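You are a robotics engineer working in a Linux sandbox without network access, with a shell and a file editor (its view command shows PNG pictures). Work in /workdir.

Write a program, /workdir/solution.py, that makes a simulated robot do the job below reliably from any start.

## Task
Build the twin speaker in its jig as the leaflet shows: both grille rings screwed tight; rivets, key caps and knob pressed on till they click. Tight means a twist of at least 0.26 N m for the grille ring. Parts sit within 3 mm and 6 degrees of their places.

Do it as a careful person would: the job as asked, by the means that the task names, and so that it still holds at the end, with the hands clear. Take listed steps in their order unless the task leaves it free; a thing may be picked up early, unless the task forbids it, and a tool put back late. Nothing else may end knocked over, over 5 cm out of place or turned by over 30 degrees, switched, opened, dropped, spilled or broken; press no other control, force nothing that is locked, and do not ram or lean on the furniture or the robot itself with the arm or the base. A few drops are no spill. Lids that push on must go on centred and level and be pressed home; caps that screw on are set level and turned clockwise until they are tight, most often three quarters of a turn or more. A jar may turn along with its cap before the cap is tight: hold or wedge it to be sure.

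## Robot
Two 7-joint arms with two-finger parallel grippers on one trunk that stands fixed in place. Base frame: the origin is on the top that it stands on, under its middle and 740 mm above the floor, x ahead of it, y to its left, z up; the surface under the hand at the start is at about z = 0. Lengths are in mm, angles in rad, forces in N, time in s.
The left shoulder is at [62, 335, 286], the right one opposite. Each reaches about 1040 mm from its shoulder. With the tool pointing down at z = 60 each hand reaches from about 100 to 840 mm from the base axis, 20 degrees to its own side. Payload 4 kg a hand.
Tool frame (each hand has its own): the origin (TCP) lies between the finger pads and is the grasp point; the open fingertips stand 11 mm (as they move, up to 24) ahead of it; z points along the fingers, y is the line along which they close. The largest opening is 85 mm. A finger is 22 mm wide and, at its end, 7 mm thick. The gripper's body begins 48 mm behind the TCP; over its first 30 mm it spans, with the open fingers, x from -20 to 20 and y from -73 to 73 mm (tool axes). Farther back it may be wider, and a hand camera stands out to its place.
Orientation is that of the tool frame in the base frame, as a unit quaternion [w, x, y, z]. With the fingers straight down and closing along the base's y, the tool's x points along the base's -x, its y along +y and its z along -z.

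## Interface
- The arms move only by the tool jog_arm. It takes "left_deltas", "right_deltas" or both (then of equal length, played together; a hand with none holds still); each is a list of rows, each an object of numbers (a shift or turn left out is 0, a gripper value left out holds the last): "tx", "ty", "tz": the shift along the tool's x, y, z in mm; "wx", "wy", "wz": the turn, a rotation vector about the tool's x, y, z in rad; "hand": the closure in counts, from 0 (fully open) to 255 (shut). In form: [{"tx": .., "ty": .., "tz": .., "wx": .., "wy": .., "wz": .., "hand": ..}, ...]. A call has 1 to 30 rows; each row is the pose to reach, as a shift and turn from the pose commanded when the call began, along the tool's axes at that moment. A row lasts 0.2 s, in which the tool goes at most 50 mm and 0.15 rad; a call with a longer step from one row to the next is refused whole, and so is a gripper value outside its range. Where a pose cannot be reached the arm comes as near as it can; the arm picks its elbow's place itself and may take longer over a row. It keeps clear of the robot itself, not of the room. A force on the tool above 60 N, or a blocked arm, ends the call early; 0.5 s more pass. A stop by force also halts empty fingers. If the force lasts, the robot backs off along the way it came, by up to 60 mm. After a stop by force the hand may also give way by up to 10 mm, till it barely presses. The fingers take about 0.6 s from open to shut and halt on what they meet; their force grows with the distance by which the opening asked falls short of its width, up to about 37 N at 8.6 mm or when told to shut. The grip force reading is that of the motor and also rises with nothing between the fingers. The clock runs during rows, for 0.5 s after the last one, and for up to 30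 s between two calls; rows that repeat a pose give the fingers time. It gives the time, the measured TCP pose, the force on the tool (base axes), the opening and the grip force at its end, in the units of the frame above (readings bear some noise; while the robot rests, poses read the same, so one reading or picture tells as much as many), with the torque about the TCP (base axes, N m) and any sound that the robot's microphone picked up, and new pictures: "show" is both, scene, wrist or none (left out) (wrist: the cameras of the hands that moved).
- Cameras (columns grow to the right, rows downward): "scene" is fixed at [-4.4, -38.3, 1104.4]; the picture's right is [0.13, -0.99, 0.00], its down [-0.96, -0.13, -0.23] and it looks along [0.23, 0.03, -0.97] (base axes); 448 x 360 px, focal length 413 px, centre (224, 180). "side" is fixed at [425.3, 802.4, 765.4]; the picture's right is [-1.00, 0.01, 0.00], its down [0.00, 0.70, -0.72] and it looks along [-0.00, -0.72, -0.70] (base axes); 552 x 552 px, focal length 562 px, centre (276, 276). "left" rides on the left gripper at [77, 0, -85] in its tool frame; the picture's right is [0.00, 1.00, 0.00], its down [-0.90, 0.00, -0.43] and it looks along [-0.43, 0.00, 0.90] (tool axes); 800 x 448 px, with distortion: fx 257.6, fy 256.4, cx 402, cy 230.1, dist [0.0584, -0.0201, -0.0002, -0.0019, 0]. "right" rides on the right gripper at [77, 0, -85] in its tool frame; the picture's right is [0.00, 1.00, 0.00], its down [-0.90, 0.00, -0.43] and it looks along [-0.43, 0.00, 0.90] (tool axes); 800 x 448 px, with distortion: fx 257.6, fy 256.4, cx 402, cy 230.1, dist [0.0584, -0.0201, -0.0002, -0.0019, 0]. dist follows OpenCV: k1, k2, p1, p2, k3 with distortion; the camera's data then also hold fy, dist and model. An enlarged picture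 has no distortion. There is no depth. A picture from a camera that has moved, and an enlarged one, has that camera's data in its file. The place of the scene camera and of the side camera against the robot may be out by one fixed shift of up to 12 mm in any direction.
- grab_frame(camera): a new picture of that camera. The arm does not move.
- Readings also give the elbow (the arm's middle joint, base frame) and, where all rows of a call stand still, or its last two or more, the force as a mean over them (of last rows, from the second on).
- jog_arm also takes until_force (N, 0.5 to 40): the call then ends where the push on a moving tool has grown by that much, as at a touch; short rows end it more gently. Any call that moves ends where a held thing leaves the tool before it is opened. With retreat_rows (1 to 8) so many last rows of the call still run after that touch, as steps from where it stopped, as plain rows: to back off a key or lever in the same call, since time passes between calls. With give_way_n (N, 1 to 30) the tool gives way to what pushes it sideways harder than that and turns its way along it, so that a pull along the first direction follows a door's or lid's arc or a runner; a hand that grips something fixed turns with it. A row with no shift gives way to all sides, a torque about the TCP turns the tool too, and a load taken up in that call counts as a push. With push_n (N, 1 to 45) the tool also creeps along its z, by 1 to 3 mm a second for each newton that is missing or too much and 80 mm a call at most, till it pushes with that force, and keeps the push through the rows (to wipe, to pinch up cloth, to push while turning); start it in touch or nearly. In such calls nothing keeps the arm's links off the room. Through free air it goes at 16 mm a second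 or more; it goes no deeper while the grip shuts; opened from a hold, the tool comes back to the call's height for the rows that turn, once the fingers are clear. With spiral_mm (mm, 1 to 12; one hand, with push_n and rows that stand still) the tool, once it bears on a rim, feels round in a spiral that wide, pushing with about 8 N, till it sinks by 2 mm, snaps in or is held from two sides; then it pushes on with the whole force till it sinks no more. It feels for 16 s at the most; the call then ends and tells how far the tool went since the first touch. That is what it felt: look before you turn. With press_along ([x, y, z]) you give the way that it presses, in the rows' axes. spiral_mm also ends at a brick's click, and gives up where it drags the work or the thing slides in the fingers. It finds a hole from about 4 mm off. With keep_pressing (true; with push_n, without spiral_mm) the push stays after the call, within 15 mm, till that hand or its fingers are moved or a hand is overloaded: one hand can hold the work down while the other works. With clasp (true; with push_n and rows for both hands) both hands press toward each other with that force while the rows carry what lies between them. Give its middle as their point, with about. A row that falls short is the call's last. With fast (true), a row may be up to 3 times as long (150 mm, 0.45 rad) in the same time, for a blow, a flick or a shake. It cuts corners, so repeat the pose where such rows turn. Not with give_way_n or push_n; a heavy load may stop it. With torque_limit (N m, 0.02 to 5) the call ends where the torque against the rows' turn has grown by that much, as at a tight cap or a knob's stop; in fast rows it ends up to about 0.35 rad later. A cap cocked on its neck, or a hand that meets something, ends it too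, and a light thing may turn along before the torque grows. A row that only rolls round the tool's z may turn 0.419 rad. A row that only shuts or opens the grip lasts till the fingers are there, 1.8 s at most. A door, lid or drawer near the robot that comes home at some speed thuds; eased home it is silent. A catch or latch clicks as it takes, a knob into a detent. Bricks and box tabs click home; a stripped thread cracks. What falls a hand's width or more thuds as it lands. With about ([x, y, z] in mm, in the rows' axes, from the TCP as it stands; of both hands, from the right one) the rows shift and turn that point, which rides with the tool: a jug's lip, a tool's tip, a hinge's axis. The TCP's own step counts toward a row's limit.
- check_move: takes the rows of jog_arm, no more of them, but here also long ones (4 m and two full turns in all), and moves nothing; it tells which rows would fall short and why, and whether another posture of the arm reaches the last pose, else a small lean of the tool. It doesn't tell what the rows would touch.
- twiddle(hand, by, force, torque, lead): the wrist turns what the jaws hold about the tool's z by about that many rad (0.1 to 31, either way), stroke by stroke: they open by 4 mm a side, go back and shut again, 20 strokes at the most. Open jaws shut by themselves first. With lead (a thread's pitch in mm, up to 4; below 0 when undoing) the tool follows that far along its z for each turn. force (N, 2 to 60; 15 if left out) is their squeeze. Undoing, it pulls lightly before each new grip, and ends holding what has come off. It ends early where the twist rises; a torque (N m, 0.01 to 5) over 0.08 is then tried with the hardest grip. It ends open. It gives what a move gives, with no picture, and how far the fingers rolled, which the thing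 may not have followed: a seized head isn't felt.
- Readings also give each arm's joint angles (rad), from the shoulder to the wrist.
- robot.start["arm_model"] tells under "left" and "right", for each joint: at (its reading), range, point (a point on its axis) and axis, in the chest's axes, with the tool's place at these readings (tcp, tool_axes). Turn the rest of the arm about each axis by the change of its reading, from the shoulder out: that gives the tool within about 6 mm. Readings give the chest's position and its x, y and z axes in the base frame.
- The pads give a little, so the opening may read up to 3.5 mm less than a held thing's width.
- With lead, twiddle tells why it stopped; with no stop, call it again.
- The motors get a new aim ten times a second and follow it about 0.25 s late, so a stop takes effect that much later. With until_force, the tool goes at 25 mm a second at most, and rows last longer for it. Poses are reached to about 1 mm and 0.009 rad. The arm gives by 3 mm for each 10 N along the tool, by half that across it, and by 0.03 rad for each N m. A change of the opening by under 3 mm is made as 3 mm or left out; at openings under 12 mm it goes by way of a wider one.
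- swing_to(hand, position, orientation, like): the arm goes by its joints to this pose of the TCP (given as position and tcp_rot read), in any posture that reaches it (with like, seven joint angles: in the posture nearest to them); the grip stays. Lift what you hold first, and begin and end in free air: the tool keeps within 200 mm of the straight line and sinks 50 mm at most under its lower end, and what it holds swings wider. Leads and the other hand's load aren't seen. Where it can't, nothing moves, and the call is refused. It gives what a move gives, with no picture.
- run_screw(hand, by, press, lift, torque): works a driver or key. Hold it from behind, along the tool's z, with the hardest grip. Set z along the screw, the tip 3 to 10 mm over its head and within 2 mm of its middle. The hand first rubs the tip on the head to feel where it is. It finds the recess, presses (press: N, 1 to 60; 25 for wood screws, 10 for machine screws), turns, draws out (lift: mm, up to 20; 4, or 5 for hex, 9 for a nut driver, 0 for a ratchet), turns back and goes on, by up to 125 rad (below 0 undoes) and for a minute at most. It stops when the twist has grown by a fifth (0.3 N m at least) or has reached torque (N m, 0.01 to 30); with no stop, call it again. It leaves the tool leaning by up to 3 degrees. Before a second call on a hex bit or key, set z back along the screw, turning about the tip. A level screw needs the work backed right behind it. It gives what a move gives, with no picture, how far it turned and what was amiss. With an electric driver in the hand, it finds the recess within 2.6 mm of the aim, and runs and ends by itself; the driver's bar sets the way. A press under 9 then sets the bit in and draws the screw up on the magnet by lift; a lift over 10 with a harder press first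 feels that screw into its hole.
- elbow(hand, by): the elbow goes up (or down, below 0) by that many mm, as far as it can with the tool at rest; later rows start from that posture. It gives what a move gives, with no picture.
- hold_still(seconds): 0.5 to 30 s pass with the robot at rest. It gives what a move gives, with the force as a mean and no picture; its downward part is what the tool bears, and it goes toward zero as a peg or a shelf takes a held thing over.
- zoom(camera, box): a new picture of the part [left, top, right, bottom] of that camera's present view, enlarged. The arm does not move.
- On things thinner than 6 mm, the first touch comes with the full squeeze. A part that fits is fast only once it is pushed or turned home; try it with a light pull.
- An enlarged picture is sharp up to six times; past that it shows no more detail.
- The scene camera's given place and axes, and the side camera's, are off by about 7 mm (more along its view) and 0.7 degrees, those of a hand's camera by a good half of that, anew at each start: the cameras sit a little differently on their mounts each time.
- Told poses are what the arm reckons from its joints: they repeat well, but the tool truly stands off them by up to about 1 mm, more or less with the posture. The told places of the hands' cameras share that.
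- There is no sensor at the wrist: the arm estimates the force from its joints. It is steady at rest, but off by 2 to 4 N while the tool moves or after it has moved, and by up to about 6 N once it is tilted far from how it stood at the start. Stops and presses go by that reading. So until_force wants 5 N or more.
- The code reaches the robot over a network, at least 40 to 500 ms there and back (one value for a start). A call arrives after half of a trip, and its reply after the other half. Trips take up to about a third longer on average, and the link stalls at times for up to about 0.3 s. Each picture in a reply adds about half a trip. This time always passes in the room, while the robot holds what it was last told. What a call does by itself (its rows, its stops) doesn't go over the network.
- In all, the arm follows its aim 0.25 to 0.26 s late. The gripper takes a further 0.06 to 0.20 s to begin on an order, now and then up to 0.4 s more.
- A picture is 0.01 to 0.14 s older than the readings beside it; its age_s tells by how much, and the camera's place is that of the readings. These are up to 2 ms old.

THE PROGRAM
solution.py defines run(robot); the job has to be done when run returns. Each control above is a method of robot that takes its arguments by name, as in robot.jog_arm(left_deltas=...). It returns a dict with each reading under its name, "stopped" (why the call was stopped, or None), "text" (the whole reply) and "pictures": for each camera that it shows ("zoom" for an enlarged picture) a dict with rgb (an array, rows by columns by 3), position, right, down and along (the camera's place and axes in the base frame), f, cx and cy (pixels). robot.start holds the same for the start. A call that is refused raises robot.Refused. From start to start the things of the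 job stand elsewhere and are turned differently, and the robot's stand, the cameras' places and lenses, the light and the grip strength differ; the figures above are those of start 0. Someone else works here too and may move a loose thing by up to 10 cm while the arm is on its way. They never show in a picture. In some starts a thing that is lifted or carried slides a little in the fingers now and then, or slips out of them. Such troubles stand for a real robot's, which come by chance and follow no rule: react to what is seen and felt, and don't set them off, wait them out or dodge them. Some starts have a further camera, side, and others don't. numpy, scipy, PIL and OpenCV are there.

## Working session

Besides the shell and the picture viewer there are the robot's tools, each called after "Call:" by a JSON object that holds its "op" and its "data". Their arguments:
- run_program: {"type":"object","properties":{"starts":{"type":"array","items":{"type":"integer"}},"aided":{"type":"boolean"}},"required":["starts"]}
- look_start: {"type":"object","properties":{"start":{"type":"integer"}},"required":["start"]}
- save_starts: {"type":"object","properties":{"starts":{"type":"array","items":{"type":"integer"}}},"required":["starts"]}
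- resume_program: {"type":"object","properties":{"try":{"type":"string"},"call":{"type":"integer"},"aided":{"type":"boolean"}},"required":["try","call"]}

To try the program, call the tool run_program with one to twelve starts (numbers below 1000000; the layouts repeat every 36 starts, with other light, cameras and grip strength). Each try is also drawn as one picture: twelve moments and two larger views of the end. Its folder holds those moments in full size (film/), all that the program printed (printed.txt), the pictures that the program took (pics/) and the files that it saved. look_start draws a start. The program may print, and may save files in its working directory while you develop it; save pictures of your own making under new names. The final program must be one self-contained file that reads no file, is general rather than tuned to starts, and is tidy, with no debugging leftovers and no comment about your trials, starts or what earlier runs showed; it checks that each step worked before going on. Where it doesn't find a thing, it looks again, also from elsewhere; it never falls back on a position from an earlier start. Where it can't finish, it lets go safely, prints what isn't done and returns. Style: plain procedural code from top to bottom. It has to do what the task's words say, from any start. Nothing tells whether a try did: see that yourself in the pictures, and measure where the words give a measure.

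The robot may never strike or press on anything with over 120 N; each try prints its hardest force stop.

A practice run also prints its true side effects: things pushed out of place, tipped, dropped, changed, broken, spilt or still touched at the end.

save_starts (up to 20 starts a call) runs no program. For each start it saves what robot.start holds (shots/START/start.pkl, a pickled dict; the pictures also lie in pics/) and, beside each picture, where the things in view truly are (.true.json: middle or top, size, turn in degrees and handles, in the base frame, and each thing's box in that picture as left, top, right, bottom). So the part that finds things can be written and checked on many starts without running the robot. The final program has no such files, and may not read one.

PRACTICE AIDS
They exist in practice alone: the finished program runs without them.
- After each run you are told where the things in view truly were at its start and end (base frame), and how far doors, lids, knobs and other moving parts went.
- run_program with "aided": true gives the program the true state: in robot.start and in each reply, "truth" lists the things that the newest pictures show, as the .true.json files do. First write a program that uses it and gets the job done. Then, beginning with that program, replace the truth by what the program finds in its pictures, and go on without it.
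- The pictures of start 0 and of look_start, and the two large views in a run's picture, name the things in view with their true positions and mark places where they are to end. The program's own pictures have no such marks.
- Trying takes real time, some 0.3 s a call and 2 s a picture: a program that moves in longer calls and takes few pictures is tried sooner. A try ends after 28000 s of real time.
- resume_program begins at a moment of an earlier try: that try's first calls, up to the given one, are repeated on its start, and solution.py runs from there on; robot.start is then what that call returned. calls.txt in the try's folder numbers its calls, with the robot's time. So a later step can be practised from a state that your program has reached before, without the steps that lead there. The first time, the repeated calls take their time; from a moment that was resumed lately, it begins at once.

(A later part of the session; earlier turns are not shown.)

```bash
cd /workdir && cat src/d_look.py src/e_find.py
```

```text
# ---------------------------------------------------------------- the hand cameras

def finger_shape(width):
    """The finger pads as the hand's camera sees them."""
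    tip, angles = tip_of(width), np.linspace(0, np.pi / 2, 6)
    corner = np.stack([6.8 + 4.2 * np.cos(angles), tip - 6 + 6 * np.sin(angles)], 1)
    outline = np.vstack([[[11, tip - 37.4]], corner, (corner * [-1, 1])[::-1], [[-11, tip - 37.4]]])
    solids, lines = [], []
    for side in (1, -1):
        inner, seam, outer = (np.insert(outline, 1, side * (width / 2 + depth), 1) for depth in (0, 1.44, 6.53))
        solids.append(np.vstack([inner, outer]))
        lines += [seam[:7], outer[:7], np.array([seam[0], outer[0]])]
    return shape_of(solids, (), lines)


def view_from(hand, picture):
    return {"hand": hand, "tool": tool(hand), "pose": tool(hand) @ cell["mount"][hand], "rgb": picture["rgb"],
            "f": picture["f"], "fy": picture.get("fy", picture["f"]), "cx": picture["cx"], "cy": picture["cy"],
            "dist": picture.get("dist"), "memo": {}, "covers": [(shape_of(gripper_solids(read(hand, "width"))[6:]), tool(hand))]}


def enlarge(hand, middle, power):
    half = np.array([400, 224]) / np.clip(power, 1, 6)
    middle = np.clip(middle, half, [800, 448] - half)
    box = [float(v) for v in np.r_[middle - half, middle + half]]
    return view_from(hand, cell["robot"].zoom(camera=hand, box=box)["pictures"]["zoom"])


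def reduced(view, scale):
    scale = min(round(16 * scale) / 16, 1)
    rgb = cv2.resize(view["rgb"], None, fx=scale, fy=scale, interpolation=cv2.INTER_AREA)
    return dict(view, rgb=rgb, f=view["f"] * scale, fy=view["fy"] * scale, memo={},
                cx=(view["cx"] + 0.5) * scale - 0.5, cy=(view["cy"] + 0.5) * scale - 0.5)


def look(hand, points, margin, covers=()):
    """An enlarged picture of these points, with a margin in mm round them, at five pixels to the mm at most.
    covers are (shape, pose) pairs that may hide something in it."""
    lens = view_from(hand, cell["lens"][hand])
    around = margin * np.array([X, -X, Y, -Y]) @ lens["pose"][:3, :3].T
    pixels = project(lens, (np.reshape(points, (-1, 1, 3)) + around).reshape(-1, 3))
    low, high = np.clip(pixels.min(0), 0, [800, 448]), np.clip(pixels.max(0), 0, [800, 448])
    view = enlarge(hand, (low + high) / 2, np.min([800, 448] / np.maximum(high - low, 1)))
    view["covers"] += covers
    return reduced(view, 5 * np.linalg.norm(np.reshape(points, (-1, 3)).mean(0) - view["pose"][:3, 3]) / view["f"])


def looking_at(point, distance, yaw, lean=0.0):
    """The tool pose whose camera sees the point straight along the tool's z."""
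    return pointing_down(point, yaw, lean) @ shift(-77, 0, 85 - distance)


def points_of(thing):
    return apply(thing["pose"], SHAPES[thing["kind"]]["points"])


def sighting(shape, poses, view, span, step, freedom):
    """Fit a shape, and give some of its points with the pixels where they show."""
    pose, found = refine(shape, search(shape, poses, view, span, step), [view], freedom, (6, 4, 3, 2, 2))
    points = edge_points(shape, pose, view, 120)[0]
    return {"view": view, "points": points, "pixels": project(view, apply(pose, points)), "found": found}


def solve_mount(housings, fingers, housing):
    """The camera's place on the hand, and the housing's, that explain the good sightings best."""
    housings, fingers = ([s for s in group if s["found"] > 0.88 * max(t["found"] for t in group)] for group in (housings, fingers))

    def errors(x):
        mount, place = nudged(MOUNT, x[:6]), nudged(housing, [*x[6:9], 0, 0, x[9]])
        gaps = [project(dict(s["view"], pose=s["view"]["tool"] @ mount), apply(place, s["points"])) - s["pixels"] for s in housings]
        gaps += [project(dict(s["view"], pose=mount), s["points"]) - s["pixels"] for s in fingers]
        return np.r_[np.vstack(gaps).ravel(), x[:6] / [2, 2, 2, 0.004, 0.004, 0.004], 3 * place[2, 3]]

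    x = least_squares(errors, np.zeros(10), x_scale=[1, 1, 1, 0.01, 0.01, 0.01, 1, 1, 1, 0.01], loss="soft_l1").x
    return nudged(MOUNT, x[:6]), nudged(housing, [*x[6:9], 0, 0, x[9]])


def fit_mount(housing_views, finger_views, housing):
    """Fit the housing and the fingers, coarsely and then finely. Also gives the worst share of edges found."""
    mount, pads = MOUNT, finger_shape(85.2)
    for span, steps in ((20, (-1, 0, 1)), (6, (0,)), (3, (0,))):
        poses = [housing @ flat_pose(0, 0, 6 * i, 0.02 * j) for i in steps for j in steps]
        housings = [sighting(SHAPES["housing"], poses, dict(view, pose=view["tool"] @ mount), span, max(span / 12, 0.75),
                             [4, 4, 4, 0.007, 0.007, 0.01]) for view in housing_views]
        poses = [shift(0, 0, z) for z in np.arange(-4, 5) * span / 10]
        fingers = [sighting(pads, poses, dict(view, pose=mount, covers=[]), span / 2, max(span / 30, 0.3),
                            [2, 2, 2, 0.005, 0.005, 0.01]) for view in finger_views]
        mount, housing = solve_mount(housings, fingers, housing)
        log('calib', np.array([s['found'] for s in housings+fingers]), (inverse(MOUNT)@mount)[:3,3], 1e3*rotvec(inverse(MOUNT)@mount), housing[:3,3], round(1e3*yaw_of(housing),1))  #DBG
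    return mount, housing, min(np.median([s["found"] for s in group]) for group in (housings, fingers))


def calibrate(hand):
    """Learn how the camera sits on the hand, from the housing seen from several sides and from the fingers."""
    housing = cell["housing"]
    toward = housing["pose"][:3, 3] - shoulder(hand)
    housing_views, finger_views = [], []
    for rolls in ((-2.3, -0.9, 0.7, 2.3), (1.5, 0, -1.5)):
        for k, roll in enumerate(rolls):
            pose = looking_at(apply(housing["pose"], 35 * Z), (340, 230)[k % 2], np.arctan2(toward[1], toward[0]) + np.pi + roll)
            if travel(hand, pose @ shift(25, 0, 0)):
                housing_views.append(look(hand, points_of(housing), 15))
                if k % 2 == 0:
                    finger_views.append(look(hand, apply(tool(hand), finger_shape(85.2)["points"]), 4))
        if len(housing_views) >= 3 and finger_views:
            mount, pose, found = fit_mount(housing_views, finger_views, housing["pose"])
            if found > 0.7:
                cell["mount"][hand], housing["pose"] = mount, pose
                return True
    return False


# ---------------------------------------------------------------- finding things

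def white_balance(views):
    """Gains that give the blue mat its usual colour."""
    pixels = np.vstack([cv2.blur(view["rgb"].astype(np.float32), (5, 5))[::4, ::4].reshape(-1, 3) for view in views])
    bluish = np.log((pixels[:, 2] + 4) / (pixels[:, 0] + 4))
    split = (np.percentile(bluish, 10) + 3 * np.percentile(bluish, 88)) / 4
    return np.float32([70, 90, 115]) / np.median(pixels[bluish > split], 0)


def colour_mask(view, colour):
    if "colours" not in view["memo"]:
        levels = np.log(cv2.GaussianBlur(view["rgb"].astype(np.float32), (0, 0), 1.0) * cell["gain"][view["hand"]] + 4)
        red, blue, light = levels[..., 0] - levels[..., 1], levels[..., 2] - levels[..., 1], np.exp(levels.mean(2))
        size = int(30 * view["f"] / max(view["pose"][2, 3], 100))
        shaded = (light > 65) & (light > 1.6 * cv2.morphologyEx(light, cv2.MORPH_OPEN, np.ones((size, size), np.uint8)))
        neutral = (np.abs(red + 0.06) < 0.1) & (np.abs(blue - 0.07) < 0.11)
        view["memo"]["colours"] = {
            "teal": (red < -0.38) & (blue > 0.03) & (blue < 0.33), "green": (red < -0.2) & (blue < 0.0), "blue": blue > 0.4,
            "orange": (red > 0.3) & (blue < -0.25), "red": (red > 0.35) & (blue > -0.2), "yellow": (blue < -0.45) & (red < 0.3),
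            "light": (light > 128) & (np.abs(red + 0.03) < 0.11) & (np.abs(blue - 0.03) < 0.12) | shaded & neutral,
            "grey": ((light > 100) | shaded) & neutral,
            "dark": (light < 40) | (light < 74) & (red > -0.18) & (blue > -0.02) & (blue < 0.2)}
    return view["memo"]["colours"][colour]


def silhouette(view, pieces, margin=0):
    """The pixels that these (shape, pose) pairs fill, widened by a margin in pixels."""
    mask = np.zeros(view["rgb"].shape[:2], np.uint8)
    for shape, pose in pieces:
        points = apply(pose, shape["points"])
        pixels, ahead = project(view, points), apply(inverse(view["pose"]), points)[:, 2] > 15
        for index, _ in shape["bodies"]:
            if ahead[index].sum() > 2:
                cv2.fillConvexPoly(mask, cv2.convexHull(np.rint(pixels[index][ahead[index]]).astype(np.int32)), 1)
    return cv2.dilate(mask, np.ones((2 * margin + 1, 2 * margin + 1), np.uint8)) > 0


def patches(view, kind, known):
    """Places (x, y, yaw) where a patch of this kind's colour and size shows, apart from the known pieces."""
    colour, half_x, half_y, height, _ = LOOKS[kind]
    step = np.clip(min(half_x, half_y) / 6, 1.25, 4)
    mask = (colour_mask(view, colour) & ~silhouette(view, known + view["covers"], 2)).astype(np.uint8)
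    (x0, y0), (x1, y1) = cell["table"]
    eye = view["pose"][:3, 3]
    low, high = np.maximum([x0, y0], eye[:2] - 1.3 * eye[2]), np.minimum([x1, y1], eye[:2] + 1.3 * eye[2])
    if np.any(high - low < 10 * step):
        return []
    grid = np.stack(np.meshgrid(np.arange(low[0], high[0], step), np.arange(low[1], high[1], step), [height]), -1)[:, :, 0]
    pixels = project(view, grid)
    plan = (sample(mask * 255, pixels) > 127) & in_picture(view, pixels, 0)
    outlines = cv2.findContours(plan.astype(np.uint8), cv2.RETR_EXTERNAL, cv2.CHAIN_APPROX_SIMPLE)[0]
    if colour in ("teal", "green", "orange"):
        outlines = [cv2.convexHull(outline) for outline in outlines]
    filled = cv2.drawContours(np.zeros(plan.shape, np.uint8), outlines, -1, 1, -1)
    depth = cv2.distanceTransform(filled, cv2.DIST_L2, 5) * step
    least = min(half_x, half_y)
    count, labels = cv2.connectedComponents((depth > 0.6 * least).astype(np.uint8))
    places = []
    for label in range(1, count):
        core = labels == label
        if depth[core].max() < 1.45 * least + 2:
            (x, y), (along, across), angle = cv2.minAreaRect(grid[core][:, :2].astype(np.float32))
            if abs(max(along, across) - min(along, across) - 2 * abs(half_x - half_y)) < 0.7 * max(half_x, half_y) + 12:
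                places.append((x, y, np.radians(angle) + np.pi / 2 * ((along > across) != (half_x > half_y))))
    return places


def look_alikes(kind, pose, by):
    """The pose, those turned a little from it, and the quarter turns of a part that is nearly square."""
    quarters = {"amplifier board": 4, "felt pad": 2}.get(kind, 1)
    return [pose @ turn(Z * (k * np.pi / 2 + side * by)) for k in range(quarters) for side in (0, -1, 1)[:1 + 2 * bool(LOOKS[kind][4])]]


def resting_poses(kind, x, y, yaw):
    """The ways that a part may rest round a patch: a rivet stands on its head or lies, all else stands."""
    if kind != "push rivet":
        return look_alikes(kind, flat_pose(x, y, 0, yaw), 4 / LOOKS[kind][2])
    return [shift(x, y, 23) @ DOWN] + [flat_pose(x, y, height, k * np.pi / 6) @ turn(Y * tilt) @ shift(0, 0, -16)
                                       for k in range(12) for tilt, height in ((np.pi / 2, 7), (1.87, 8.7))]


def standing(pose):
    return abs(pose[2, 2]) > 0.99999


def freedom_of(kind, pose, lift=0.0, nod=0.03):
    """How far a resting part may be off along and about its axes."""
    spin = bool(LOOKS[kind][4])
    return [3, 3, lift, 0, 0, 0.1 * spin] if standing(pose) else [2, 2, 2, nod, nod, 0.03 * spin]


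def likeness(kind, pose, view, known):
    """From 0 to 1, how well the colours in and round a part's outline agree with it."""
    shape, free = SHAPES[kind], ~silhouette(view, known + view["covers"], 1)
    inside = silhouette(view, [(shape, pose)])
    band = silhouette(view, [(shape, pose)], 2 + int(0.12 * np.sqrt(inside.sum()))) & ~silhouette(view, [(shape, pose)], 1)
    mask = colour_mask(view, LOOKS[kind][0])
    if (inside & free).sum() < 25 or not (band & free).any():
        return 0.0
    return min(mask[inside & free].mean() / COLOUR_SHARES.get(kind, 0.8), 1) * (1 - mask[band & free].mean())


def fit_part(kind, starts, views, known, span):
    """The best fit of a part near any of the starting poses, and its score from 0 to 1."""
    shape = SHAPES[kind]
    views = [dict(view, covers=view["covers"] + known) for view in views]
    first = views[0]
    step = max(np.linalg.norm(starts[0][:3, 3] - first["pose"][:3, 3]) / first["f"] * 1.5, span / 14)
    best = (0.0, starts[0])
    for _, pose in ranked(shape, starts, [first], span, step)[:4]:
        pose, found = refine(shape, pose, views, freedom_of(kind, pose, nod=0.17), (4, 3, 2, 2), 300)
        score = found * np.mean([likeness(kind, pose, view, known) for view in views]) * (1 if standing(pose) else 0.85)
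        if score > best[0]:
            best = (score, pose)
    return best


def near_pieces(pieces, point, reach):
    return [(shape, pose) for shape, pose in pieces
            if np.linalg.norm(apply(pose, shape["points"])[:, :2] - point[:2], axis=1).min() < reach]


def find_kind(kind, views, known):
    """All that looks like this kind in the pictures, the likeliest first."""
    size = max(LOOKS[kind][1:3])
    sightings = [(np.array(place), view) for view in views for place in patches(view, kind, known)]
    sightings.sort(key=lambda s: np.linalg.norm(s[0][:2] - s[1]["pose"][:2, 3])
                   + 600 * np.mean(~uncovered(s[1], circle(1.3 * size, 0, *s[0][:2]), s[1]["covers"])) ** 0.25)
    things, tried = [], []
    for place, view in sightings:
        if sum(np.linalg.norm(place[:2] - spot) < size for spot in tried) > 1 or any(
                np.linalg.norm(place[:2] - t["pose"][:2, 3]) < size + 4 and t["score"] > 0.6 for t in things):
            continue
        tried.append(place[:2])
        seeing = [view] + [v for p, v in sightings if v is not view and np.linalg.norm(p[:2] - place[:2]) < size + 4][:1]
        score, pose = fit_part(kind, resting_poses(kind, *place), seeing, near_pieces(known, place, size + 120), 5 + size / 6)
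        things.append({"kind": kind, "pose": pose, "score": score})
    things.sort(key=lambda thing: -promise(thing))
    return [t for k, t in enumerate(things)
            if all(np.linalg.norm(middle_of(t) - middle_of(u)) > 1.6 * min(LOOKS[kind][1:3]) for u in things[:k])]


def middle_in(kind):
    return Z * SHAPES[kind]["points"][:, 2].max() / 2


def middle_of(thing):
    return apply(thing["pose"], middle_in(thing["kind"]))


def radius_of(kind):
    return np.linalg.norm(SHAPES[kind]["points"] - middle_in(kind), axis=1).max()


def promise(thing):
    """A thing's score, less for each time that one was sought or reached for there in vain."""
    near = [np.linalg.norm(middle_of(thing)[:2] - spot[:2]) < 0.5 * radius_of(thing["kind"]) + 8 for spot in cell["in vain"]]
    return thing["score"] * 0.8 ** sum(near)


def find_leaflet(views, housing):
    """The leaflet leans somewhere behind the housing: find where its white margin stands out best."""
    up, across = np.array([0.49, 0, 0.87]), np.linspace(-200, 200, 15)[:, None] * Y
    sides = np.vstack([side * Y + np.linspace(15, 150, 8)[:, None] * up / 211 for side in (1, -1)])
    inside = np.vstack([across + 6 * up, sides * [211, 206, 211]])
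    outside = np.vstack([across - 7 * X, sides * [211, 220, 211]])
    places = np.stack(np.meshgrid(np.arange(140, 340, 4), np.arange(-120, 121, 6), [0]), -1).reshape(-1, 1, 3) + housing[:3, 3]
    best = (-np.inf, None)
    for yaw in np.arange(-0.21, 0.22, 0.03):
        scores = 0
        for view in views:
            pixels = [project(view, places + apply(turn(Z * yaw), points)) for points in (inside, outside)]
            white = cv2.GaussianBlur(colour_mask(view, "light").astype(np.float32), (0, 0), 2)
            seen = in_picture(view, pixels[0]) & in_picture(view, pixels[1])
            scores = scores + ((sample(white, pixels[0]) - sample(white, pixels[1])) * seen).sum(1)
        if scores.max() > best[0]:
            best = (scores.max(), flat_pose(*places[scores.argmax(), 0], yaw))
    return {"kind": "leaflet", "pose": best[1], "score": best[0] / len(inside)}


def survey_views(hand, places, height):
    views = []
    for x, y in places:
        if travel(hand, looking_at((x, y * SIDE[hand], 0), height, np.pi)):
            views.append(enlarge(hand, (400, 140), 1.6))
    return views


def wanted(kind):
    return sum(step[0] == kind for step in STEPS) - sum(thing["kind"] == kind for thing in cell["built"])


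def loose(kind):
    return [thing for thing in cell["loose"] if thing["kind"] == kind]


def missing(kind):
    return len(loose(kind)) < wanted(kind)


def sort_out(views):
    """Find the loose parts in the pictures, the large ones first. Tells whether all were there."""
    known = cell["room"] + pieces_of(cell["fixed"] + cell["built"])
    cell["loose"] = []
    for kind in LOOKS:
        count = wanted(kind) if kind != "rack" else 1
        if kind != "housing" and count:
            things = [thing for thing in find_kind(kind, views, known)[:count] if thing["score"] > 0.45]
            cell["loose"] += things
            known = known + pieces_of(things)
    log('survey', [(t['kind'], middle_of(t).round().tolist(), round(float(t['score']), 2)) for t in cell['loose']])  #DBG
    return not any(map(missing, GRIPS))
```

```bash
cd /workdir && cat src/e_lost.py src/f_plan.py
```

```text
# ---------------------------------------------------------------- finding a part that has fallen or been moved
# It may lie any way up, on the table or on anything else, so it is sought in space, in three pictures at once.

def attitudes(kind):
    """The ways that a part may lie, as poses with its middle at the origin."""
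    period = LOOKS[kind][4]
    tilts = {"front panel": (0, 0.2), "amplifier board": (0, 0.4, 0.8)}.get(kind, np.arange(4 if period else 7) * np.pi / 6)
    spins = np.arange(0, period - 0.01, np.pi / (14 if kind == "front panel" else 8)) if period else (0,)
    counts = [max(round(12 * np.sin(tilt)), 6) if np.sin(tilt) > 0.1 else 1 for tilt in tilts]
    return [turn(Z * (2 * np.pi * k / count)) @ turn(Y * tilt) @ turn(Z * spin) @ shift(*-middle_in(kind))
            for tilt, count in zip(tilts, counts) for k in range(count) for spin in spins]


def with_novelty(view, known):
    """The picture, with the edges that the known pieces account for played down."""
    view = dict(view, novelty=np.ones(view["rgb"].shape[:2], np.float32), memo={}, covers=view["covers"] + known)
    for shape, pose in known:
        points = edge_points(shape, pose, dict(view, covers=[cover for cover in view["covers"] if cover[1] is not pose]), 12000)[0]
        for pixel in project(view, apply(pose, points)):
            cv2.circle(view["novelty"], tuple(np.rint(pixel).astype(int).tolist()), 2, 0.3, -1)
    return view


def tint(kind, view, points):
    """From 0.4 to 1, how much of a part's colour shows round each of these points."""
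    blur = 0.6 * min(LOOKS[kind][1:3]) * scale_at(view, points.mean(0))
    share = cv2.GaussianBlur(colour_mask(view, LOOKS[kind][0]).astype(np.float32), (0, 0), blur)
    return 0.4 + 0.6 * np.minimum(sample(share, project(view, points)) / (0.6 * COLOUR_SHARES.get(kind, 0.8)), 1)


def sweep(kind, views, places, step):
    """For a few places on the table and a few higher up, where the part's outline and colour show best, its likeliest poses."""
    shape, middle, turns, radius = SHAPES[kind], places.mean(0), attitudes(kind), radius_of(kind)
    scores = np.zeros((len(turns), len(places)), np.float32)
    for view in views:
        maps, spots = edge_maps(view, 0.6 * step * scale_at(view, middle)), project(view, places)[:, None].astype(np.float32)
        sizes = np.float32(view["f"] / scale_at(view, middle) / apply(inverse(view["pose"]), places)[:, 2:, None])
        weights = tint(kind, view, places) * uncovered(view, places + 0.5 * radius * Z, view["covers"], 1)
        for k, attitude in enumerate(turns):
            pose = shift(*middle) @ attitude
            points, normals, _ = edge_points(shape, pose, dict(view, covers=[]), 30 + 1.5 * radius)
            outline = np.float32(project(view, apply(pose, points)) - project(view, middle))
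            scores[k] += weights * edge_scores(maps, spots + sizes * outline, normals)
    groups, low, least = [], places[:, 2] < 0.45 * radius + 10, 0.5 * scores.max()
    for among in (low, ~low) * 3:
        best = scores.max(0) * among
        if best.max() > least:
            near = np.linalg.norm(places - places[best.argmax()], axis=1) < 0.4 * radius + 4
            groups.append([shift(*places[near][scores[k, near].argmax()]) @ turns[k] for k in np.argsort(-scores[:, near].max(1))[:8]])
            scores[:, near] = 0
    return groups


def bore_shows(kind, pose, views):
    """Above 0 where the hole in a cap's or knob's underside shows as the pose has it, below 0 where it fails to."""
    if kind not in BORES:
        return 0.0
    facing = [view for view in views if unit(view["pose"][:3, 3] - pose[:3, 3]) @ pose[:3, 2] < -0.25]
    return sum(refine(shape_of([], [circle(BORES[kind], 0)]), pose, [view], [0.5, 0.5, 0.5, 0, 0, 0], (3, 2))[1] - 0.55 for view in facing)


def rated(kind, pose, views):
    """A part fitted near a pose, with a score up to about 1: by its edges, by how many of them show and are new, and by its colour."""
    shape = SHAPES[kind]
    pose, found = refine(shape, pose, views, [3, 3, 3, 0.15, 0.15, 0.15 * bool(LOOKS[kind][4])], (5, 4, 3, 2, 2), 300)
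    colours, news = [], []
    for view in views:
        inside = colour_mask(view, LOOKS[kind][0])[silhouette(view, [(shape, pose)])]
        colours.append(min(inside.sum() / (inside.size + 1) / COLOUR_SHARES.get(kind, 0.8), 1))
        points = apply(pose, edge_points(shape, pose, dict(view, covers=[]), 300)[0])
        news.append(np.mean(sample(view["novelty"], project(view, points)) * uncovered(view, points, view["covers"])) if len(points) else 0)
    thing = {"kind": kind, "pose": pose, "strayed": True}
    sunk = np.clip(-points_of(thing)[:, 2].min() / 3 - 1, 0, 1)
    score = found * (0.6 + 0.4 * np.median(colours)) * (0.5 + 0.5 * np.median(news)) + 0.1 * bore_shows(kind, pose, views)
    return dict(thing, score=score * (1 - sunk))


def close_in(kind, poses, views, step):
    """Better the poses in ever finer steps, and give the best as a thing."""
    shape, spin, radius = SHAPES[kind], bool(LOOKS[kind][4]), radius_of(kind)
    centring = shift(*middle_in(kind))
    finest = 2.5 / scale_at(views[0], apply(poses[0], middle_in(kind)))
    while step > finest:
        turns = [np.eye(4)] + [turn(side * axis * min(0.9 * step / radius, 0.2)) for axis in (X, Y, Z)[:2 + spin] for side in (1, -1)]
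        step /= 2
        poses = [pose @ centring @ by @ inverse(centring) for pose in poses for by in turns]
        poses = [pose for _, pose in ranked(shape, poses, views, 2 * step, step, (X, Y, Z))[:5]]
    if not spin:
        poses = poses[:3] + [pose @ centring @ DOWN @ inverse(centring) for pose in poses[:2]]
    return max((rated(kind, pose, views) for pose in poses), key=lambda thing: thing["score"])


def strays(kind, views, point, reach, guesses=()):
    """What looks like a part of this kind near a point, and isn't a known one, the likeliest first."""
    radius, known = radius_of(kind), near_pieces(known_pieces(), point, reach + 150)
    others = np.reshape([middle_of(t) for t in cell["built"] + cell["loose"] if radius_of(t["kind"]) < 2 * radius and t["kind"] != "rack"], (-1, 3))
    step = max(radius / 7, reach / 60)
    line = np.arange(-reach, reach + step, step)
    places = np.stack(np.meshgrid(point[0] + line, point[1] + line, np.arange(5, 100, 1.5 * step)), -1).reshape(-1, 3)
    places = places[np.linalg.norm(places[:, :2] - point[:2], axis=1) < reach + step]
    gaps = np.minimum(distances(places, solids_of(known_pieces()), 0.5 * radius + 7), places[:, 2])
    places = places[(gaps > 4 - radius / 2) & (gaps < 0.45 * radius + 6) & np.all(np.linalg.norm(places[:, None] - others, axis=2) > 10, 1)]
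    views = [with_novelty(view, known) for view in views]
    groups = sweep(kind, views, places, step) + [[guess["pose"]] for guess in guesses]
    things = [thing for thing in (close_in(kind, poses, views, step) for poses in groups) if np.all(np.linalg.norm(middle_of(thing) - others, axis=1) > 7)]
    log('strays', [(middle_of(t).round().tolist(), round(float(tilt_of(t['pose'])), 2), round(float(t['score']), 2)) for t in things])  #DBG
    return sorted(things, key=lambda thing: -promise(thing))


def vantages_round(hand, point, distance):
    """The poses within reach from which to see a point, each with a cost for leaning and for standing farther off."""
    leans = [0 * X] + [lean * np.array([np.cos(way), np.sin(way), 0]) for lean in (0.35, 0.7) for way in np.arange(8) * np.pi / 4]
    poses = [(2 * np.linalg.norm(lean) + rise / 300, shift(*point) @ turn(lean) @ looking_at((0, 0, 0), distance + rise, roll) @ shift(85, 0, 0))
             for lean in leans for rise in (0, 60, 140) for roll in np.arange(12) * np.pi / 6]
    poses = [(cost, pose, joints_for(hand, pose, 0.03)) for cost, pose in poses]
    return [(cost + strain(joints) / 10, pose) for cost, pose, joints in poses if joints is not None]


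def look_round(point, reach):
    """Pictures of all within reach of a point from up to three sides, taken with the hand that gets there best."""
    vantages = {hand: vantages_round(hand, point, 185 + 0.5 * reach) for hand in HANDS}

    def awkwardness(hand):
        return sum(sorted([cost for cost, _ in vantages[hand]] + [9] * 12)[:12]) + np.linalg.norm(tool(hand)[:2, 3] - point[:2]) / 100

    for hand in sorted(HANDS, key=awkwardness):
        views, choices = [], [(cost, pose, unit((pose @ MOUNT)[:3, 3] - point)) for cost, pose in vantages[hand]]
        if not (choices and park(other(hand))):
            continue
        set_fingers(hand, 85)
        for _ in range(12):
            if choices and len(views) < 3:
                cost, pose, ray = choices.pop(int(np.argmin([choice[0] for choice in choices])))
                got_there = travel(hand, pose)
                if got_there:
                    views.append(look(hand, point, reach))
                apart = 0.7 if got_there else 0.25
                choices = [(c + 2 * max(1 - np.linalg.norm(r - ray) / apart, 0), p, r) for c, p, r in choices]
        [keep(f'f{len(cell["built"])}_{k}', v) for k, v in enumerate(views)]  #DBG
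        if len(views) > 1:
            return views
    return []


def adopt(thing):
    """Count a found part among the loose ones, as standing if it nearly does."""
    if thing["kind"] in BLOCKS and thing["pose"][2, 2] < 0:
        thing["pose"] = thing["pose"] @ shift(*2 * middle_in(thing["kind"])) @ DOWN
    pose = thing["pose"]
    if tilt_of(pose) < 0.07 and np.ptp(apply(pose, rectangle(*LOOKS[thing["kind"]][1:3], 0))[:, 2]) < 3 and pose[2, 3] < 2.5:
        thing["pose"] = flat_pose(*pose[:2, 3], 0, yaw_of(pose))
    cell["loose"].append(thing)


def find_again(kind, point, reach):
    """Seek a part round a point, and make sure of it from close by. A doubtful find is only noted."""
    point = np.array([point[0], point[1], 25.0])
    log('find again', kind, point, reach)  #DBG
    views = look_round(point, reach + 0.6 * radius_of(kind))
    guesses = strays(kind, views, point, reach) if views else []
    for guess in [guess for guess in guesses if promise(guess) > 0.4][:3]:
        views = look_round(middle_of(guess), radius_of(kind) + 20)
        for thing in strays(kind, views, middle_of(guess), 0.15 * radius_of(kind) + 6, [guess])[:1] if views else [guess]:
            if promise(thing) > 0.62:
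                adopt(thing)
                return
            cell["doubtful"].append(thing)


# ---------------------------------------------------------------- choosing grips
# A grip is a tool pose in the part's frame, with the width between the fingers.

def symmetries(kind):
    period = LOOKS[kind][4] or np.pi / 12
    return [turn(Z * angle) for angle in np.arange(round(2 * np.pi / period)) * period]


def grip_at(point, width, yaw=0.0, lean=0.0):
    """The grip whose fingertips come down to a point. A leaning finger does so with its lower corner."""
    pose = pointing_down((*point[:2], 0), yaw, lean) @ shift(-4 * np.sign(lean), 0, 5 - tip_of(width))
    return raised(pose, point[2] - apply(pose, finger_shape(width)["points"])[:, 2].min()), width


def building_grips(kind):
    return [grip_at((*at, tip), width, yaw) for at, yaws, width, tip, _ in GRIPS[kind] for yaw in yaws]


def moving_grips(kind, leans):
    return [grip_at((*at, tip), width, yaw, lean) for at, yaws, width, *tips in GRIPS[kind]
            for tip in set(tips) for yaw in yaws for lean in leans]


def turning_grips(kind, back):
    """Grips from the underside, which leave the top to the other hand, held back by so much."""
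    width, reach, _ = TURNING[kind]
    return [(DOWN @ grip_at((0, 0, -reach), width, 0, lean)[0] @ shift(0, 0, -back), width)
            for lean in (0, 0.3, -0.3, 0.5, -0.5, 0.9, 1.25, np.pi / 2) if lean > 1 or not back]


def taking_over_grip(kind):
    return grip_at((0, 0, TURNING[kind][2]), GRIPS[kind][0][2])


def any_grips(kind):
    """Grips from all sides, also off the fingers' middle and on a small part's ends, to get it out of a tight place."""
    if kind in ("amplifier board", "front panel"):
        return moving_grips(kind, (0, 0.45, -0.45))
    length = 2 * middle_in(kind)[2]
    axes = [(flat_pose(*at, (tip + length) / 2, yaw), width) for at, yaws, width, tip, _ in GRIPS[kind] for yaw in yaws]
    axes += [(shift(*middle_in(kind)) @ turn(X * side * np.pi / 2), length) for side in (1, -1) if kind in PUSH_FITS]
    return [(axis @ pointing_down((0, 0, 0), 0, lean) @ shift(aside, 0, depth - tip_of(width)), width) for axis, width in axes
            for lean in np.arange(16 if width != length else 1) * np.pi / 8 for aside in (0, 7, -7) for depth in (5.5, 3)]


def edge_grips(kind, depth, askew):
    """Grips across a block, square to its faces or askew, reaching only so deep past its nearest edge."""
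    grips = []
    turns = [Z * k * np.pi / 8 for k in (1, 2, 3, 5, 6, 7)] if askew else [0 * Z, Z * np.pi / 2, X * np.pi / 2]
    for across in map(turn, turns) if kind in BLOCKS else ():
        for lean in np.arange(16) * np.pi / 8:
            pose = shift(*middle_in(kind)) @ across @ pointing_down((0, 0, 0), 0, lean)
            points = apply(inverse(pose), SHAPES[kind]["points"])
            width, edge = np.ptp(points[:, 1]), points[points[:, 2] < points[:, 2].min() + depth]
            grips += [(pose @ shift(x, 0, edge[:, 2].min() + depth - tip_of(width)) @ turn(Z * yaw), width)
                      for x in np.linspace(edge[:, 0].min() + 5, edge[:, 0].max() - 5, 3) for yaw in ALONG]
    return grips


def pose_cost(hand, pose, points, solids):
    """How awkward a tool pose is for the arm and for lack of room; infinite where it won't do."""
    joints = joints_for(hand, pose, 0.03)
    if joints is None or joints_for(hand, raised(pose, 80), 0.03) is None or pose[1, 3] * SIDE[hand] < -290:
        return np.inf
    if np.any(apply(pose, points)[:, 2] < np.interp(points[:, 2], [-30, 0], [6, 0])):
        return np.inf
    room = clearance(apply(raised(pose, 3), points), solids, 14)
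    if room < 1.5 or any(clearance(apply(backed_off(pose, by), points[::2]), solids, least) < least for by, least in ((20, 1), (60, 8))):
        return np.inf
    tried = sum(np.linalg.norm(pose[:3, 3] - old[:3, 3]) < 12 and np.linalg.norm(rotvec(inverse(old) @ pose)) < 0.6 for old in cell["failed"])
    return 40 / room + strain(joints) + 15 * tried


def best_pose(hand, poses, opening, solids, extra):
    points = gripper_points(opening)
    costs = [pose_cost(hand, pose, points, solids) + extra(pose) if extra(pose) < np.inf else np.inf for pose in poses]
    return min(costs), poses[int(np.argmin(costs))]


def placing_pose(hand, kind, place, grip, width):
    """The best tool pose for building a part in, with the camera over the housing if it can be."""
    middle = cell["housing"]["pose"][:2, 3]
    return best_pose(hand, [place @ twin @ grip for twin in symmetries(kind)], width + 5, solids_of(known_pieces()),
                     lambda pose: np.linalg.norm(apply(pose, 77 * X)[:2] - middle) / 30)


def best_first(plans):
    return sorted((plan for plan in plans if plan["cost"] < np.inf), key=lambda plan: plan["cost"])


def leaning_cost(pose):
    lean = np.pi - tilt_of(pose)
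    return 20 * lean if lean < 1.0 else np.inf


def picking_plans(thing, grips, **purpose):
    """Ways for either hand to take a part with one of these grips, the best first."""
    plans, solids = [], solids_of(known_pieces(thing))
    for hand, (grip, width) in product(HANDS, grips):
        poses = [thing["pose"] @ twin @ grip for twin in symmetries(thing["kind"])]
        for room, extra in ((12, 0), (6, 12)):
            cost, pose = best_pose(hand, poses, min(width + room, 85), solids, leaning_cost)
            plans.append({"cost": cost + extra, "hand": hand, "thing": thing, "grip": inverse(thing["pose"]) @ pose,
                          "width": width, "opening": min(width + room, 85), **purpose})
            if cost < 20:
                break
    return best_first(plans)


def direct_plans(thing, place):
    """Ways to take a part that also suit its place, or that let the other hand take it over, the best first."""
    kind = thing["kind"]
    plans = picking_plans(thing, building_grips(kind))
    plans = best_first(dict(plan, cost=plan["cost"] + placing_pose(plan["hand"], kind, place, plan["grip"], plan["width"])[0]) for plan in plans)
    if plans or kind not in TURNING:
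        return plans
    placing = {hand: placing_pose(other(hand), kind, place, *taking_over_grip(kind))[0] for hand in HANDS}
    for back in (0, 1.3, 2.5):
        plans = plans or best_first(dict(plan, cost=plan["cost"] + placing[plan["hand"]])
                                    for plan in picking_plans(thing, turning_grips(kind, back), hand_over=True))
    return plans


def free_places(kind, solids):
    """Poses on the table for a part, the roomiest and nearest to the housing first."""
    middle = cell["housing"]["pose"][:3, 3]
    spots = np.array([(x, y, 5.0) for x in range(200, 640, 25) for y in middle[1] + np.arange(-450, 451, 25)])
    costs = np.hypot(2 * (spots[:, 0] - 380), spots[:, 1] - middle[1]) / 12 - distances(spots, solids, radius_of(kind) + 55)
    return [flat_pose(*spots[k, :2], 0, yaw) for k in np.argsort(costs)[:40] for yaw in np.arange(8) * np.pi / 4]


def places_for(hand, kind, grip, width, attitude):
    """The free places where this hand can set a part down with this grip, that way up."""
    solids, points = solids_of(known_pieces()), gripper_points(min(width + 12, 85))
    attitude = pose_of(attitude[:3, :3]) @ shift(*-middle_in(kind))
    resting = raised(attitude, -apply(attitude, SHAPES[kind]["points"])[:, 2].min())
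    return (place @ resting for place in free_places(kind, solids) if pose_cost(hand, place @ resting @ grip, points, solids) < 9)


def standing_plan(thing, place):
    """A way to take a part, leaning if need be, and stand it where it can be built in from. None where there is none."""
    for leans in ((0,), (0.3, -0.3), (0.45, -0.45), (0.62, -0.62), (0.8,)) if thing["kind"] != "push rivet" else ():
        for plan in picking_plans(thing, moving_grips(thing["kind"], leans))[:3]:
            for spot in places_for(plan["hand"], thing["kind"], plan["grip"], plan["width"], np.eye(4)):
                if direct_plans(dict(thing, pose=spot), place):
                    return dict(plan, spot=spot, sure=True)
    return None


def freeing_plan(thing):
    """A way to get a part into the open, as it lies. None where there is none."""
    kind = thing["kind"]
    for grips in [any_grips(kind)] + [edge_grips(kind, depth, askew) for askew in (False, True) for depth in (13, 7)]:
        for plan in picking_plans(thing, grips)[:6]:
            for spot in places_for(plan["hand"], kind, plan["grip"], plan["width"], thing["pose"]):
                return dict(plan, spot=spot, sure=False)
    return None


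def plan_for(kind, place):
    """The best way to get a part of this kind nearer to its place; one that has strayed goes first. None where there is none."""
    for strayed in (True, False):
        things = [thing for thing in loose(kind) if ("strayed" in thing) == strayed]
        plans = chain(best_first(plan for thing in things for plan in direct_plans(thing, place)),
                      (standing_plan(thing, place) for thing in things), map(freeing_plan, things))
        for plan in filter(None, plans):
            return plan
    return None
```

```bash
cd /workdir && cat src/g_hand.py src/h_build.py
```

```text
# ---------------------------------------------------------------- taking and carrying

def lose_track(thing):
    cell["loose"] = [t for t in cell["loose"] if t is not thing]
    cell["last seen"] = middle_of(thing)


def holding(hand):
    """Whether the fingers still have their part. One that has slipped out is struck off."""
    held = cell["held"][hand]
    if held and (read(hand, "width") < held["read"] / 2 or read(hand, "finger_force") < 8):
        log('LOST', held['kind']); brief(hand)  #DBG
        lose_track({"kind": held["kind"], "pose": tool(hand) @ held["grip"]})
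        cell["held"][hand] = None
    return cell["held"][hand] is not None


def grasp(hand, kind, pose, width):
    """Shut the fingers on a part that stands at this pose. Tells whether they met its width."""
    before, opening = read(hand, "width"), set_fingers(hand, 0)
    brief(hand)  #DBG
    if not (width / 3 if kind in BLOCKS else width - 4) < opening < width + 2.5:
        set_fingers(hand, before)
        return False
    grip = inverse(tool(hand)) @ pose
    cell["held"][hand] = {"kind": kind, "grip": grip, "first grip": grip, "width": width, "read": opening}
    return True


def sight(plan):
    """Look at a part from two places, and end just over it. Tells whether it lies as planned."""
    hand, thing = plan["hand"], plan["thing"]
    kind, shape, before = thing["kind"], SHAPES[thing["kind"]], thing["pose"]
    points, solids = gripper_points(plan["opening"]), solids_of(known_pieces())
    vantages = [raised(before @ plan["grip"], 70 + LOOKS[kind][2] / 2) @ shift(-back, 0, 0) for back in (65, 35, 0)]
    vantage = next((v for v in vantages if joints_for(hand, v) is not None and clearance(apply(v, points), solids, 15) >= 15), vantages[-1])
    if not travel(hand, vantage):
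        log('no way to vantage')  #DBG
        return False
    known = near_pieces(known_pieces(thing), middle_of(thing), LOOKS[kind][2] + 80)
    views = [look(hand, points_of(thing), 14, known)]
    starts = look_alikes(kind, before, 0.04) if standing(before) else [before]
    fits = [refine(shape, start, views, freedom_of(kind, before))
            for _, start in ranked(shape, starts, views, 3 if "strayed" in thing else 8, 0.6)[:4]]
    pose, found = max(fits, key=lambda fit: fit[1])
    keep(f'take{len(cell["built"])}a', views[0]); log('look1', kind, round(found, 2), pose[:3, 3] - before[:3, 3], round(float(np.linalg.norm(rotvec(inverse(before) @ pose))), 2))  #DBG
    if found < (0.68 if kind == "push rivet" and "strayed" not in thing else 0.5):
        lose_track(thing)
        return False
    thing["pose"] = pose
    if np.linalg.norm(rotvec(inverse(before) @ pose)) > 0.6:
        return False
    if move(hand, backed_off(pose @ plan["grip"], 35 + 20 * (not standing(before))), until_force=14)["stopped"]:
        return False
    views.append(look(hand, points_of(thing), 6, known))
    pose = refine(shape, pose, views, freedom_of(kind, before, 1.0), (8, 6, 4, 3, 2, 2))[0]
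    pose, found = refine(shape, pose, views[1:], [0.6, 0.6, 0.3, 0, 0, 0], (6, 4, 3, 2, 2))
    keep(f'take{len(cell["built"])}b', views[1]); log('look2', kind, round(found, 2), pose[:3, 3] - thing['pose'][:3, 3], pose[:3, 3])  #DBG
    if found < 0.45:
        lose_track(thing)
        return False
    thing["pose"] = raised(pose, 0.4 * (before[2, 3] - pose[2, 3]))
    return True


def take(plan):
    """Close the fingers on a part and lift it. Tells whether they hold it."""
    hand, thing = plan["hand"], plan["thing"]
    set_fingers(hand, plan["opening"])
    if not (park(other(hand)) and sight(plan)):
        return False
    goal = thing["pose"] @ plan["grip"]
    move(hand, goal, pace=4, until_force=9)
    off = (inverse(tool(hand)) @ goal)[:3, 3]
    lose_track(thing)
    if np.linalg.norm(off) > 3 or not grasp(hand, thing["kind"], goal @ shift(0, -off[1], 0) @ inverse(plan["grip"]), plan["width"]):
        log('no grasp', off)  #DBG
        cell["in vain"].append(middle_of(thing))
        move(hand, backed_off(goal, 45), pace=10)
        return False
    move(hand, raised(goal, 35), pace=10, until_force=25)
    return holding(hand)


def fit_held(hand):
    """See how the part sits in the fingers, where it may have slid or turned. Tells whether it is still held."""
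    if not holding(hand):
        return False
    held = cell["held"][hand]
    tip = shift(0, 0, tip_of(held["width"]) - 4)
    shape = joined([(SHAPES[held["kind"]], inverse(tip) @ held["first grip"])])
    if held["kind"] == "felt pad":
        shape = shape_of([shape["points"] * [1, read(hand, "width") / held["width"], 1]])
    frame, last = tool(hand) @ tip, tool(hand) @ held["grip"] @ inverse(held["first grip"]) @ tip
    view = look(hand, apply(frame, shape["points"]), 8)
    keep(f'held{len(cell["built"])}', view)  #DBG
    yaws = (-0.04, 0, 0.04) if held["kind"] == "front panel" else (0,)
    stubby = held["kind"] in (*STEMS, "knob")
    freedom = [2, 0.5, 3, 0, 0, 0] if stubby else [3, 1, 3, 0.03, 0.1, 0.05]
    starts = [nudged(frame, [*(-slide * frame[2, :3]), 0, nod, yaw]) for slide in (0, 2.5, 5)
              for nod in np.arange(-3, 4) * 0.06 if nod == 0 or not stubby for yaw in yaws]
    starts = [frame, last] + [pose for _, pose in ranked(shape, starts, [view], 3, 0.75, (frame[:3, 0], frame[:3, 1]))[:4]]
    pose, found = max((refine(shape, start, [view], freedom, (9, 6, 4, 3, 2, 2)) for start in starts), key=lambda fit: fit[1])
    log('held', round(found, 2), (inverse(frame) @ pose)[:3, 3], 1e3 * rotvec(inverse(frame) @ pose))  #DBG
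    if found > 0.55:
        moved = inverse(frame) @ pose
        # A small part's distance from the camera shows poorly: along that line, keep near to how it was taken.
        ray, trust = unit(apply(inverse(frame), view["pose"][:3, 3])), np.array([2, 2, 0.45])
        along = -(trust * ray) @ moved[:3, 3] / (trust @ ray ** 2 + (min(LOOKS[held["kind"]][1:3]) / 15) ** 2)
        held["grip"] = tip @ shift(*(along * ray)) @ moved @ inverse(tip) @ held["first grip"]
    return holding(hand)


def let_go(hand, room):
    """Open the fingers by so much and lift them clear."""
    set_fingers(hand, min(cell["held"][hand]["width"] + room, 85))
    cell["held"][hand] = None
    move(hand, backed_off(tool(hand), 40), pace=10)


def set_down(hand, spot, sure):
    """Put the held part on the table. One that may not stand as meant will be sought again."""
    held = cell["held"][hand]
    if not (travel(hand, raised(spot @ inverse(held["grip"]), 25)) and fit_held(hand)):
        return
    goal = spot @ inverse(held["grip"])
    if not move(hand, raised(goal, 6), pace=5, until_force=8)["stopped"]:
        move(hand, raised(goal, -4), pace=1, until_force=6)
    log('set down', spot[:3, 3], (inverse(goal) @ tool(hand))[:3, 3])  #DBG
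    if holding(hand):
        let_go(hand, 12)
        thing = {"kind": held["kind"], "pose": spot}
        cell["loose"].append(thing)
        if not sure:
            lose_track(thing)


def hand_over(giver):
    """Turn a part over: the other hand takes it by its top. Tells whether that hand has it."""
    taker, held = other(giver), cell["held"][giver]
    kind, twins = held["kind"], symmetries(held["kind"])
    meet = shift(*cell["housing"]["pose"][:2, 3], 0) @ shift(140, 0, 125) @ turn(X * SIDE[giver] * np.pi / 2) @ shift(0, 0, -23)
    cost, pose = best_pose(giver, [meet @ twin @ inverse(held["grip"]) for twin in twins], held["width"], solids_of(known_pieces()),
                           lambda pose: 20 * (pose[2, 2] - pose[2, 0]))
    if not (cost < np.inf and travel(giver, pose) and fit_held(giver)):
        return False
    part = tool(giver) @ held["grip"]
    grip, width = taking_over_grip(kind)
    body, points = solids_of([(shape_of(gripper_solids(held["width"])[:7]), tool(giver))]), gripper_points(width + 12)
    set_fingers(taker, width + 12)
    for goal in sorted((part @ twin @ grip for twin in twins), key=lambda pose: -pose[2, 0]):
        if joints_for(taker, goal, 0.1) is not None and clearance(apply(goal, points), body, 8) >= 8 and travel(taker, goal @ shift(0, 0, -50)):
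            break
    else:
        return False
    if not move(taker, goal, pace=3, until_force=8)["stopped"] and holding(giver) and grasp(taker, kind, part, width):
        set_fingers(giver, held["width"] + 18)
        cell["held"][giver] = None
    move(taker, goal @ shift(0, 0, -50), pace=10)
    return holding(taker) and park(giver)


# ---------------------------------------------------------------- building in

# Where to aim, along the tool's x and y, in one try after another.
AIMS = [(0, 0), (0, 0), (-1.1, 0), (1.1, 0), (0, 1.1), (0, -1.1), (-2.2, 0), (2.2, 0)]


def built(kind):
    return next(thing for thing in [cell["housing"]] + cell["built"] if thing["kind"] == kind)


def place_of(step):
    return built(step[1])["pose"] @ step[2]


def covering(thing):
    """What may hide a thing that is built in."""
    return pieces_of(t for t in [cell["housing"]] + cell["built"] if t is not thing)


def locate(hand, step):
    """See afresh, past the held part, where its place is. All that is built goes with the thing that it goes on."""
    kind, base = step[0], built(step[1])
    shape = SHAPES[base["kind"]]
    view = look(hand, [place_of(step)[:3, 3], apply(tool(hand), [60, 0, 40])], 45, [(SHAPES[kind], tool(hand) @ cell["held"][hand]["grip"])])
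    keep(f'base{len(cell["built"])}', view)  #DBG
    views = [dict(view, covers=view["covers"] + covering(base))]
    turned = [base["pose"] @ turn(Z * yaw) for yaw in np.arange(-4, 5) * 0.007]
    fits = [refine(shape, start, views, [1, 1, 0.7, 0, 0, 0.006], reaches, 1200) for start, reaches in
            ((base["pose"], (7, 5, 4, 3, 2, 2)), (ranked(shape, turned, views, 2.4, 0.4)[0][1], (3, 2, 2)))]
    pose, found = fits[int(fits[1][1] > fits[0][1] + 0.12)]
    log('locate', base['kind'], np.array([f[1] for f in fits]), (inverse(base['pose']) @ pose)[:3, 3], round(1e3 * rotvec(inverse(base['pose']) @ pose)[2], 1), pose[:3, 3])  #DBG
    if found > 0.55:
        change = pose @ inverse(base["pose"])
        for thing in [cell["housing"]] + cell["built"]:
            thing["pose"] = flat_pose(*apply(change, thing["pose"][:3, 3]), yaw_of(change @ thing["pose"]))
    if kind in GUIDES:
        place, found = refine(GUIDES[kind], search(GUIDES[kind], [place_of(step)], view, 2.5, 0.5), [view], [1, 1, 0, 0, 0, 0], (3, 2, 2))
        log('peg', round(found, 2), place[:3, 3] - place_of(step)[:3, 3])  #DBG
        if found > 0.68:
            return place
    return place_of(step)


def lower(hand, step, twin, height):
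    """Bring the part down on its place, and give that place. While it lands too high, lift it, look again
    and try beside that. None where it won't go down."""
    cell["heard"] = ""
    for aim in AIMS:
        if not fit_held(hand):
            return None
        place = locate(hand, step)
        goal = place @ twin @ inverse(cell["held"][hand]["grip"]) @ shift(*aim, 0)
        if not move(hand, raised(goal, height - 9), pace=5, until_force=9)["stopped"]:
            move(hand, raised(goal, -6), pace=1.2, until_force=6)
        log('touch', step[0], aim, (inverse(goal) @ tool(hand))[:3, 3], 1e3 * rotvec(inverse(goal) @ tool(hand))); brief(hand)  #DBG
        if not holding(hand):
            return None
        if tool(hand)[2, 3] - goal[2, 3] < 4:
            return place
        move(hand, raised(tool(hand), goal[2, 3] + height - tool(hand)[2, 3]), pace=5)
    return None


def push(hand, forces):
    """Push with one force after another till a part clicks. Tells whether one has."""
    for force in forces:
        if "snap" not in cell["heard"]:
            move(hand, cell["aim"][hand], rests=7, push_n=force)
            log('push', force); brief(hand)  #DBG
    return "snap" in cell["heard"]


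def press_on_top(hand, thing):
    """Press a part home with the tips of the shut fingers. Tells whether it clicks."""
    set_fingers(hand, 0)
    top = apply(thing["pose"], 2 * middle_in(thing["kind"]))
    goal = pose_of(tool(hand)[:3, :3], top + tip_of(0) * Z)
    move(hand, raised(goal, 12), pace=5, until_force=9)
    clicked = move(hand, raised(goal, -5), pace=1.2, until_force=6)["stopped"] and push(hand, (14, 20, 27, 35))
    log('on top', (inverse(goal) @ tool(hand))[:3, 3])  #DBG
    move(hand, raised(tool(hand), 30), pace=10)
    set_fingers(hand, 40)
    return clicked


def seated(hand, thing):
    """Whether a part that has been let go shows in its place, at a first look or at a second from higher up."""
    shape = SHAPES[thing["kind"]]
    for rise in (0, 30):
        if rise:
            move(hand, raised(tool(hand), rise), rests=10)
        view = look(hand, points_of(thing), 12, covering(thing))
        keep(f'seat{len(cell["built"])}', view)  #DBG
        pose, found = refine(shape, thing["pose"], [view], [1.5, 1.5, 1.2, 0.015, 0.015, 0.02 * bool(LOOKS[thing["kind"]][4])],
                             (12, 9, 6, 4, 3, 2, 2))
        off = np.linalg.norm(apply(pose, shape["points"]) - points_of(thing), axis=1).max()
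        log('SEAT', thing['kind'], round(found, 2), round(off, 2), (inverse(thing['pose']) @ pose)[:3, 3], 1e3 * rotvec(inverse(thing['pose']) @ pose))  #DBG
        if found > 0.6 and off < 3.3:
            return True
    return False


def twist(hand, ring, by):
    """Turn a ring on its collar, stroke by stroke. Tells whether the twist rose to the tightening torque."""
    grip = building_grips("grille ring")[0][0]
    move(hand, flat_pose(*ring["pose"][:3, 3], yaw_of(tool(hand) @ inverse(grip))) @ grip, 70, pace=4, until_force=9)
    torque = {"torque": TIGHTENING_TORQUE} if by > 0 else {}
    reading = note(hand, cell["robot"].twiddle(hand=hand, by=by, force=40, lead=THREAD_PITCH * np.sign(by), **torque))
    brief(hand)  #DBG
    set_fingers(hand, 70)
    move(hand, raised(tool(hand), 40), pace=10)
    return "rose to the torque" in reading["text"]


def tighten(hand, ring):
    """Screw a ring tight and see that it went down. One that didn't is undone again."""
    tight = any(twist(hand, ring, 14.0) for _ in range(3))
    ring["pose"] = raised(ring["pose"], -THREAD_DEPTH)
    if tight and seated(hand, ring):
        return True
    twist(hand, ring, -14.0)
    return False


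def build_in(hand, step):
    """Put the held part in its place and make it fast. Tells whether it is."""
    kind, held = step[0], cell["held"][hand]
    cost, pose = placing_pose(hand, kind, place_of(step), inverse(held["grip"]), held["width"])
    twin = inverse(place_of(step)) @ pose @ held["grip"]
    height = {"speaker driver": 35, "grille ring": 32, "knob": 30}.get(kind, 25)
    log('place', kind, hand, round(cost, 1))  #DBG
    if kind == "push rivet":
        # Go round the open collars, which a rivet could fall into.
        travel(hand, pose_of(pose[:3, :3], apply(cell["housing"]["pose"], [110, 165 * np.sign(step[2][1, 3]), 105])))
    place = lower(hand, step, twin, height) if cost < np.inf and holding(hand) and travel(hand, raised(pose, height)) else None
    if place is None:
        if holding(hand):
            cell["failed"].append(pose)
        return False
    thing = {"kind": kind, "pose": place}
    clicked = kind in PUSH_FITS and push(hand, (12, 18))
    let_go(hand, 6)
    if kind in PUSH_FITS:
        fast = clicked or press_on_top(hand, thing)
        seated(hand, thing)  #DBG
    else:
        fast = seated(hand, thing) and (kind != "grille ring" or tighten(hand, thing))
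    if not fast:
        lose_track(thing)
        return False
    cell["built"].append(thing)
    return True
```

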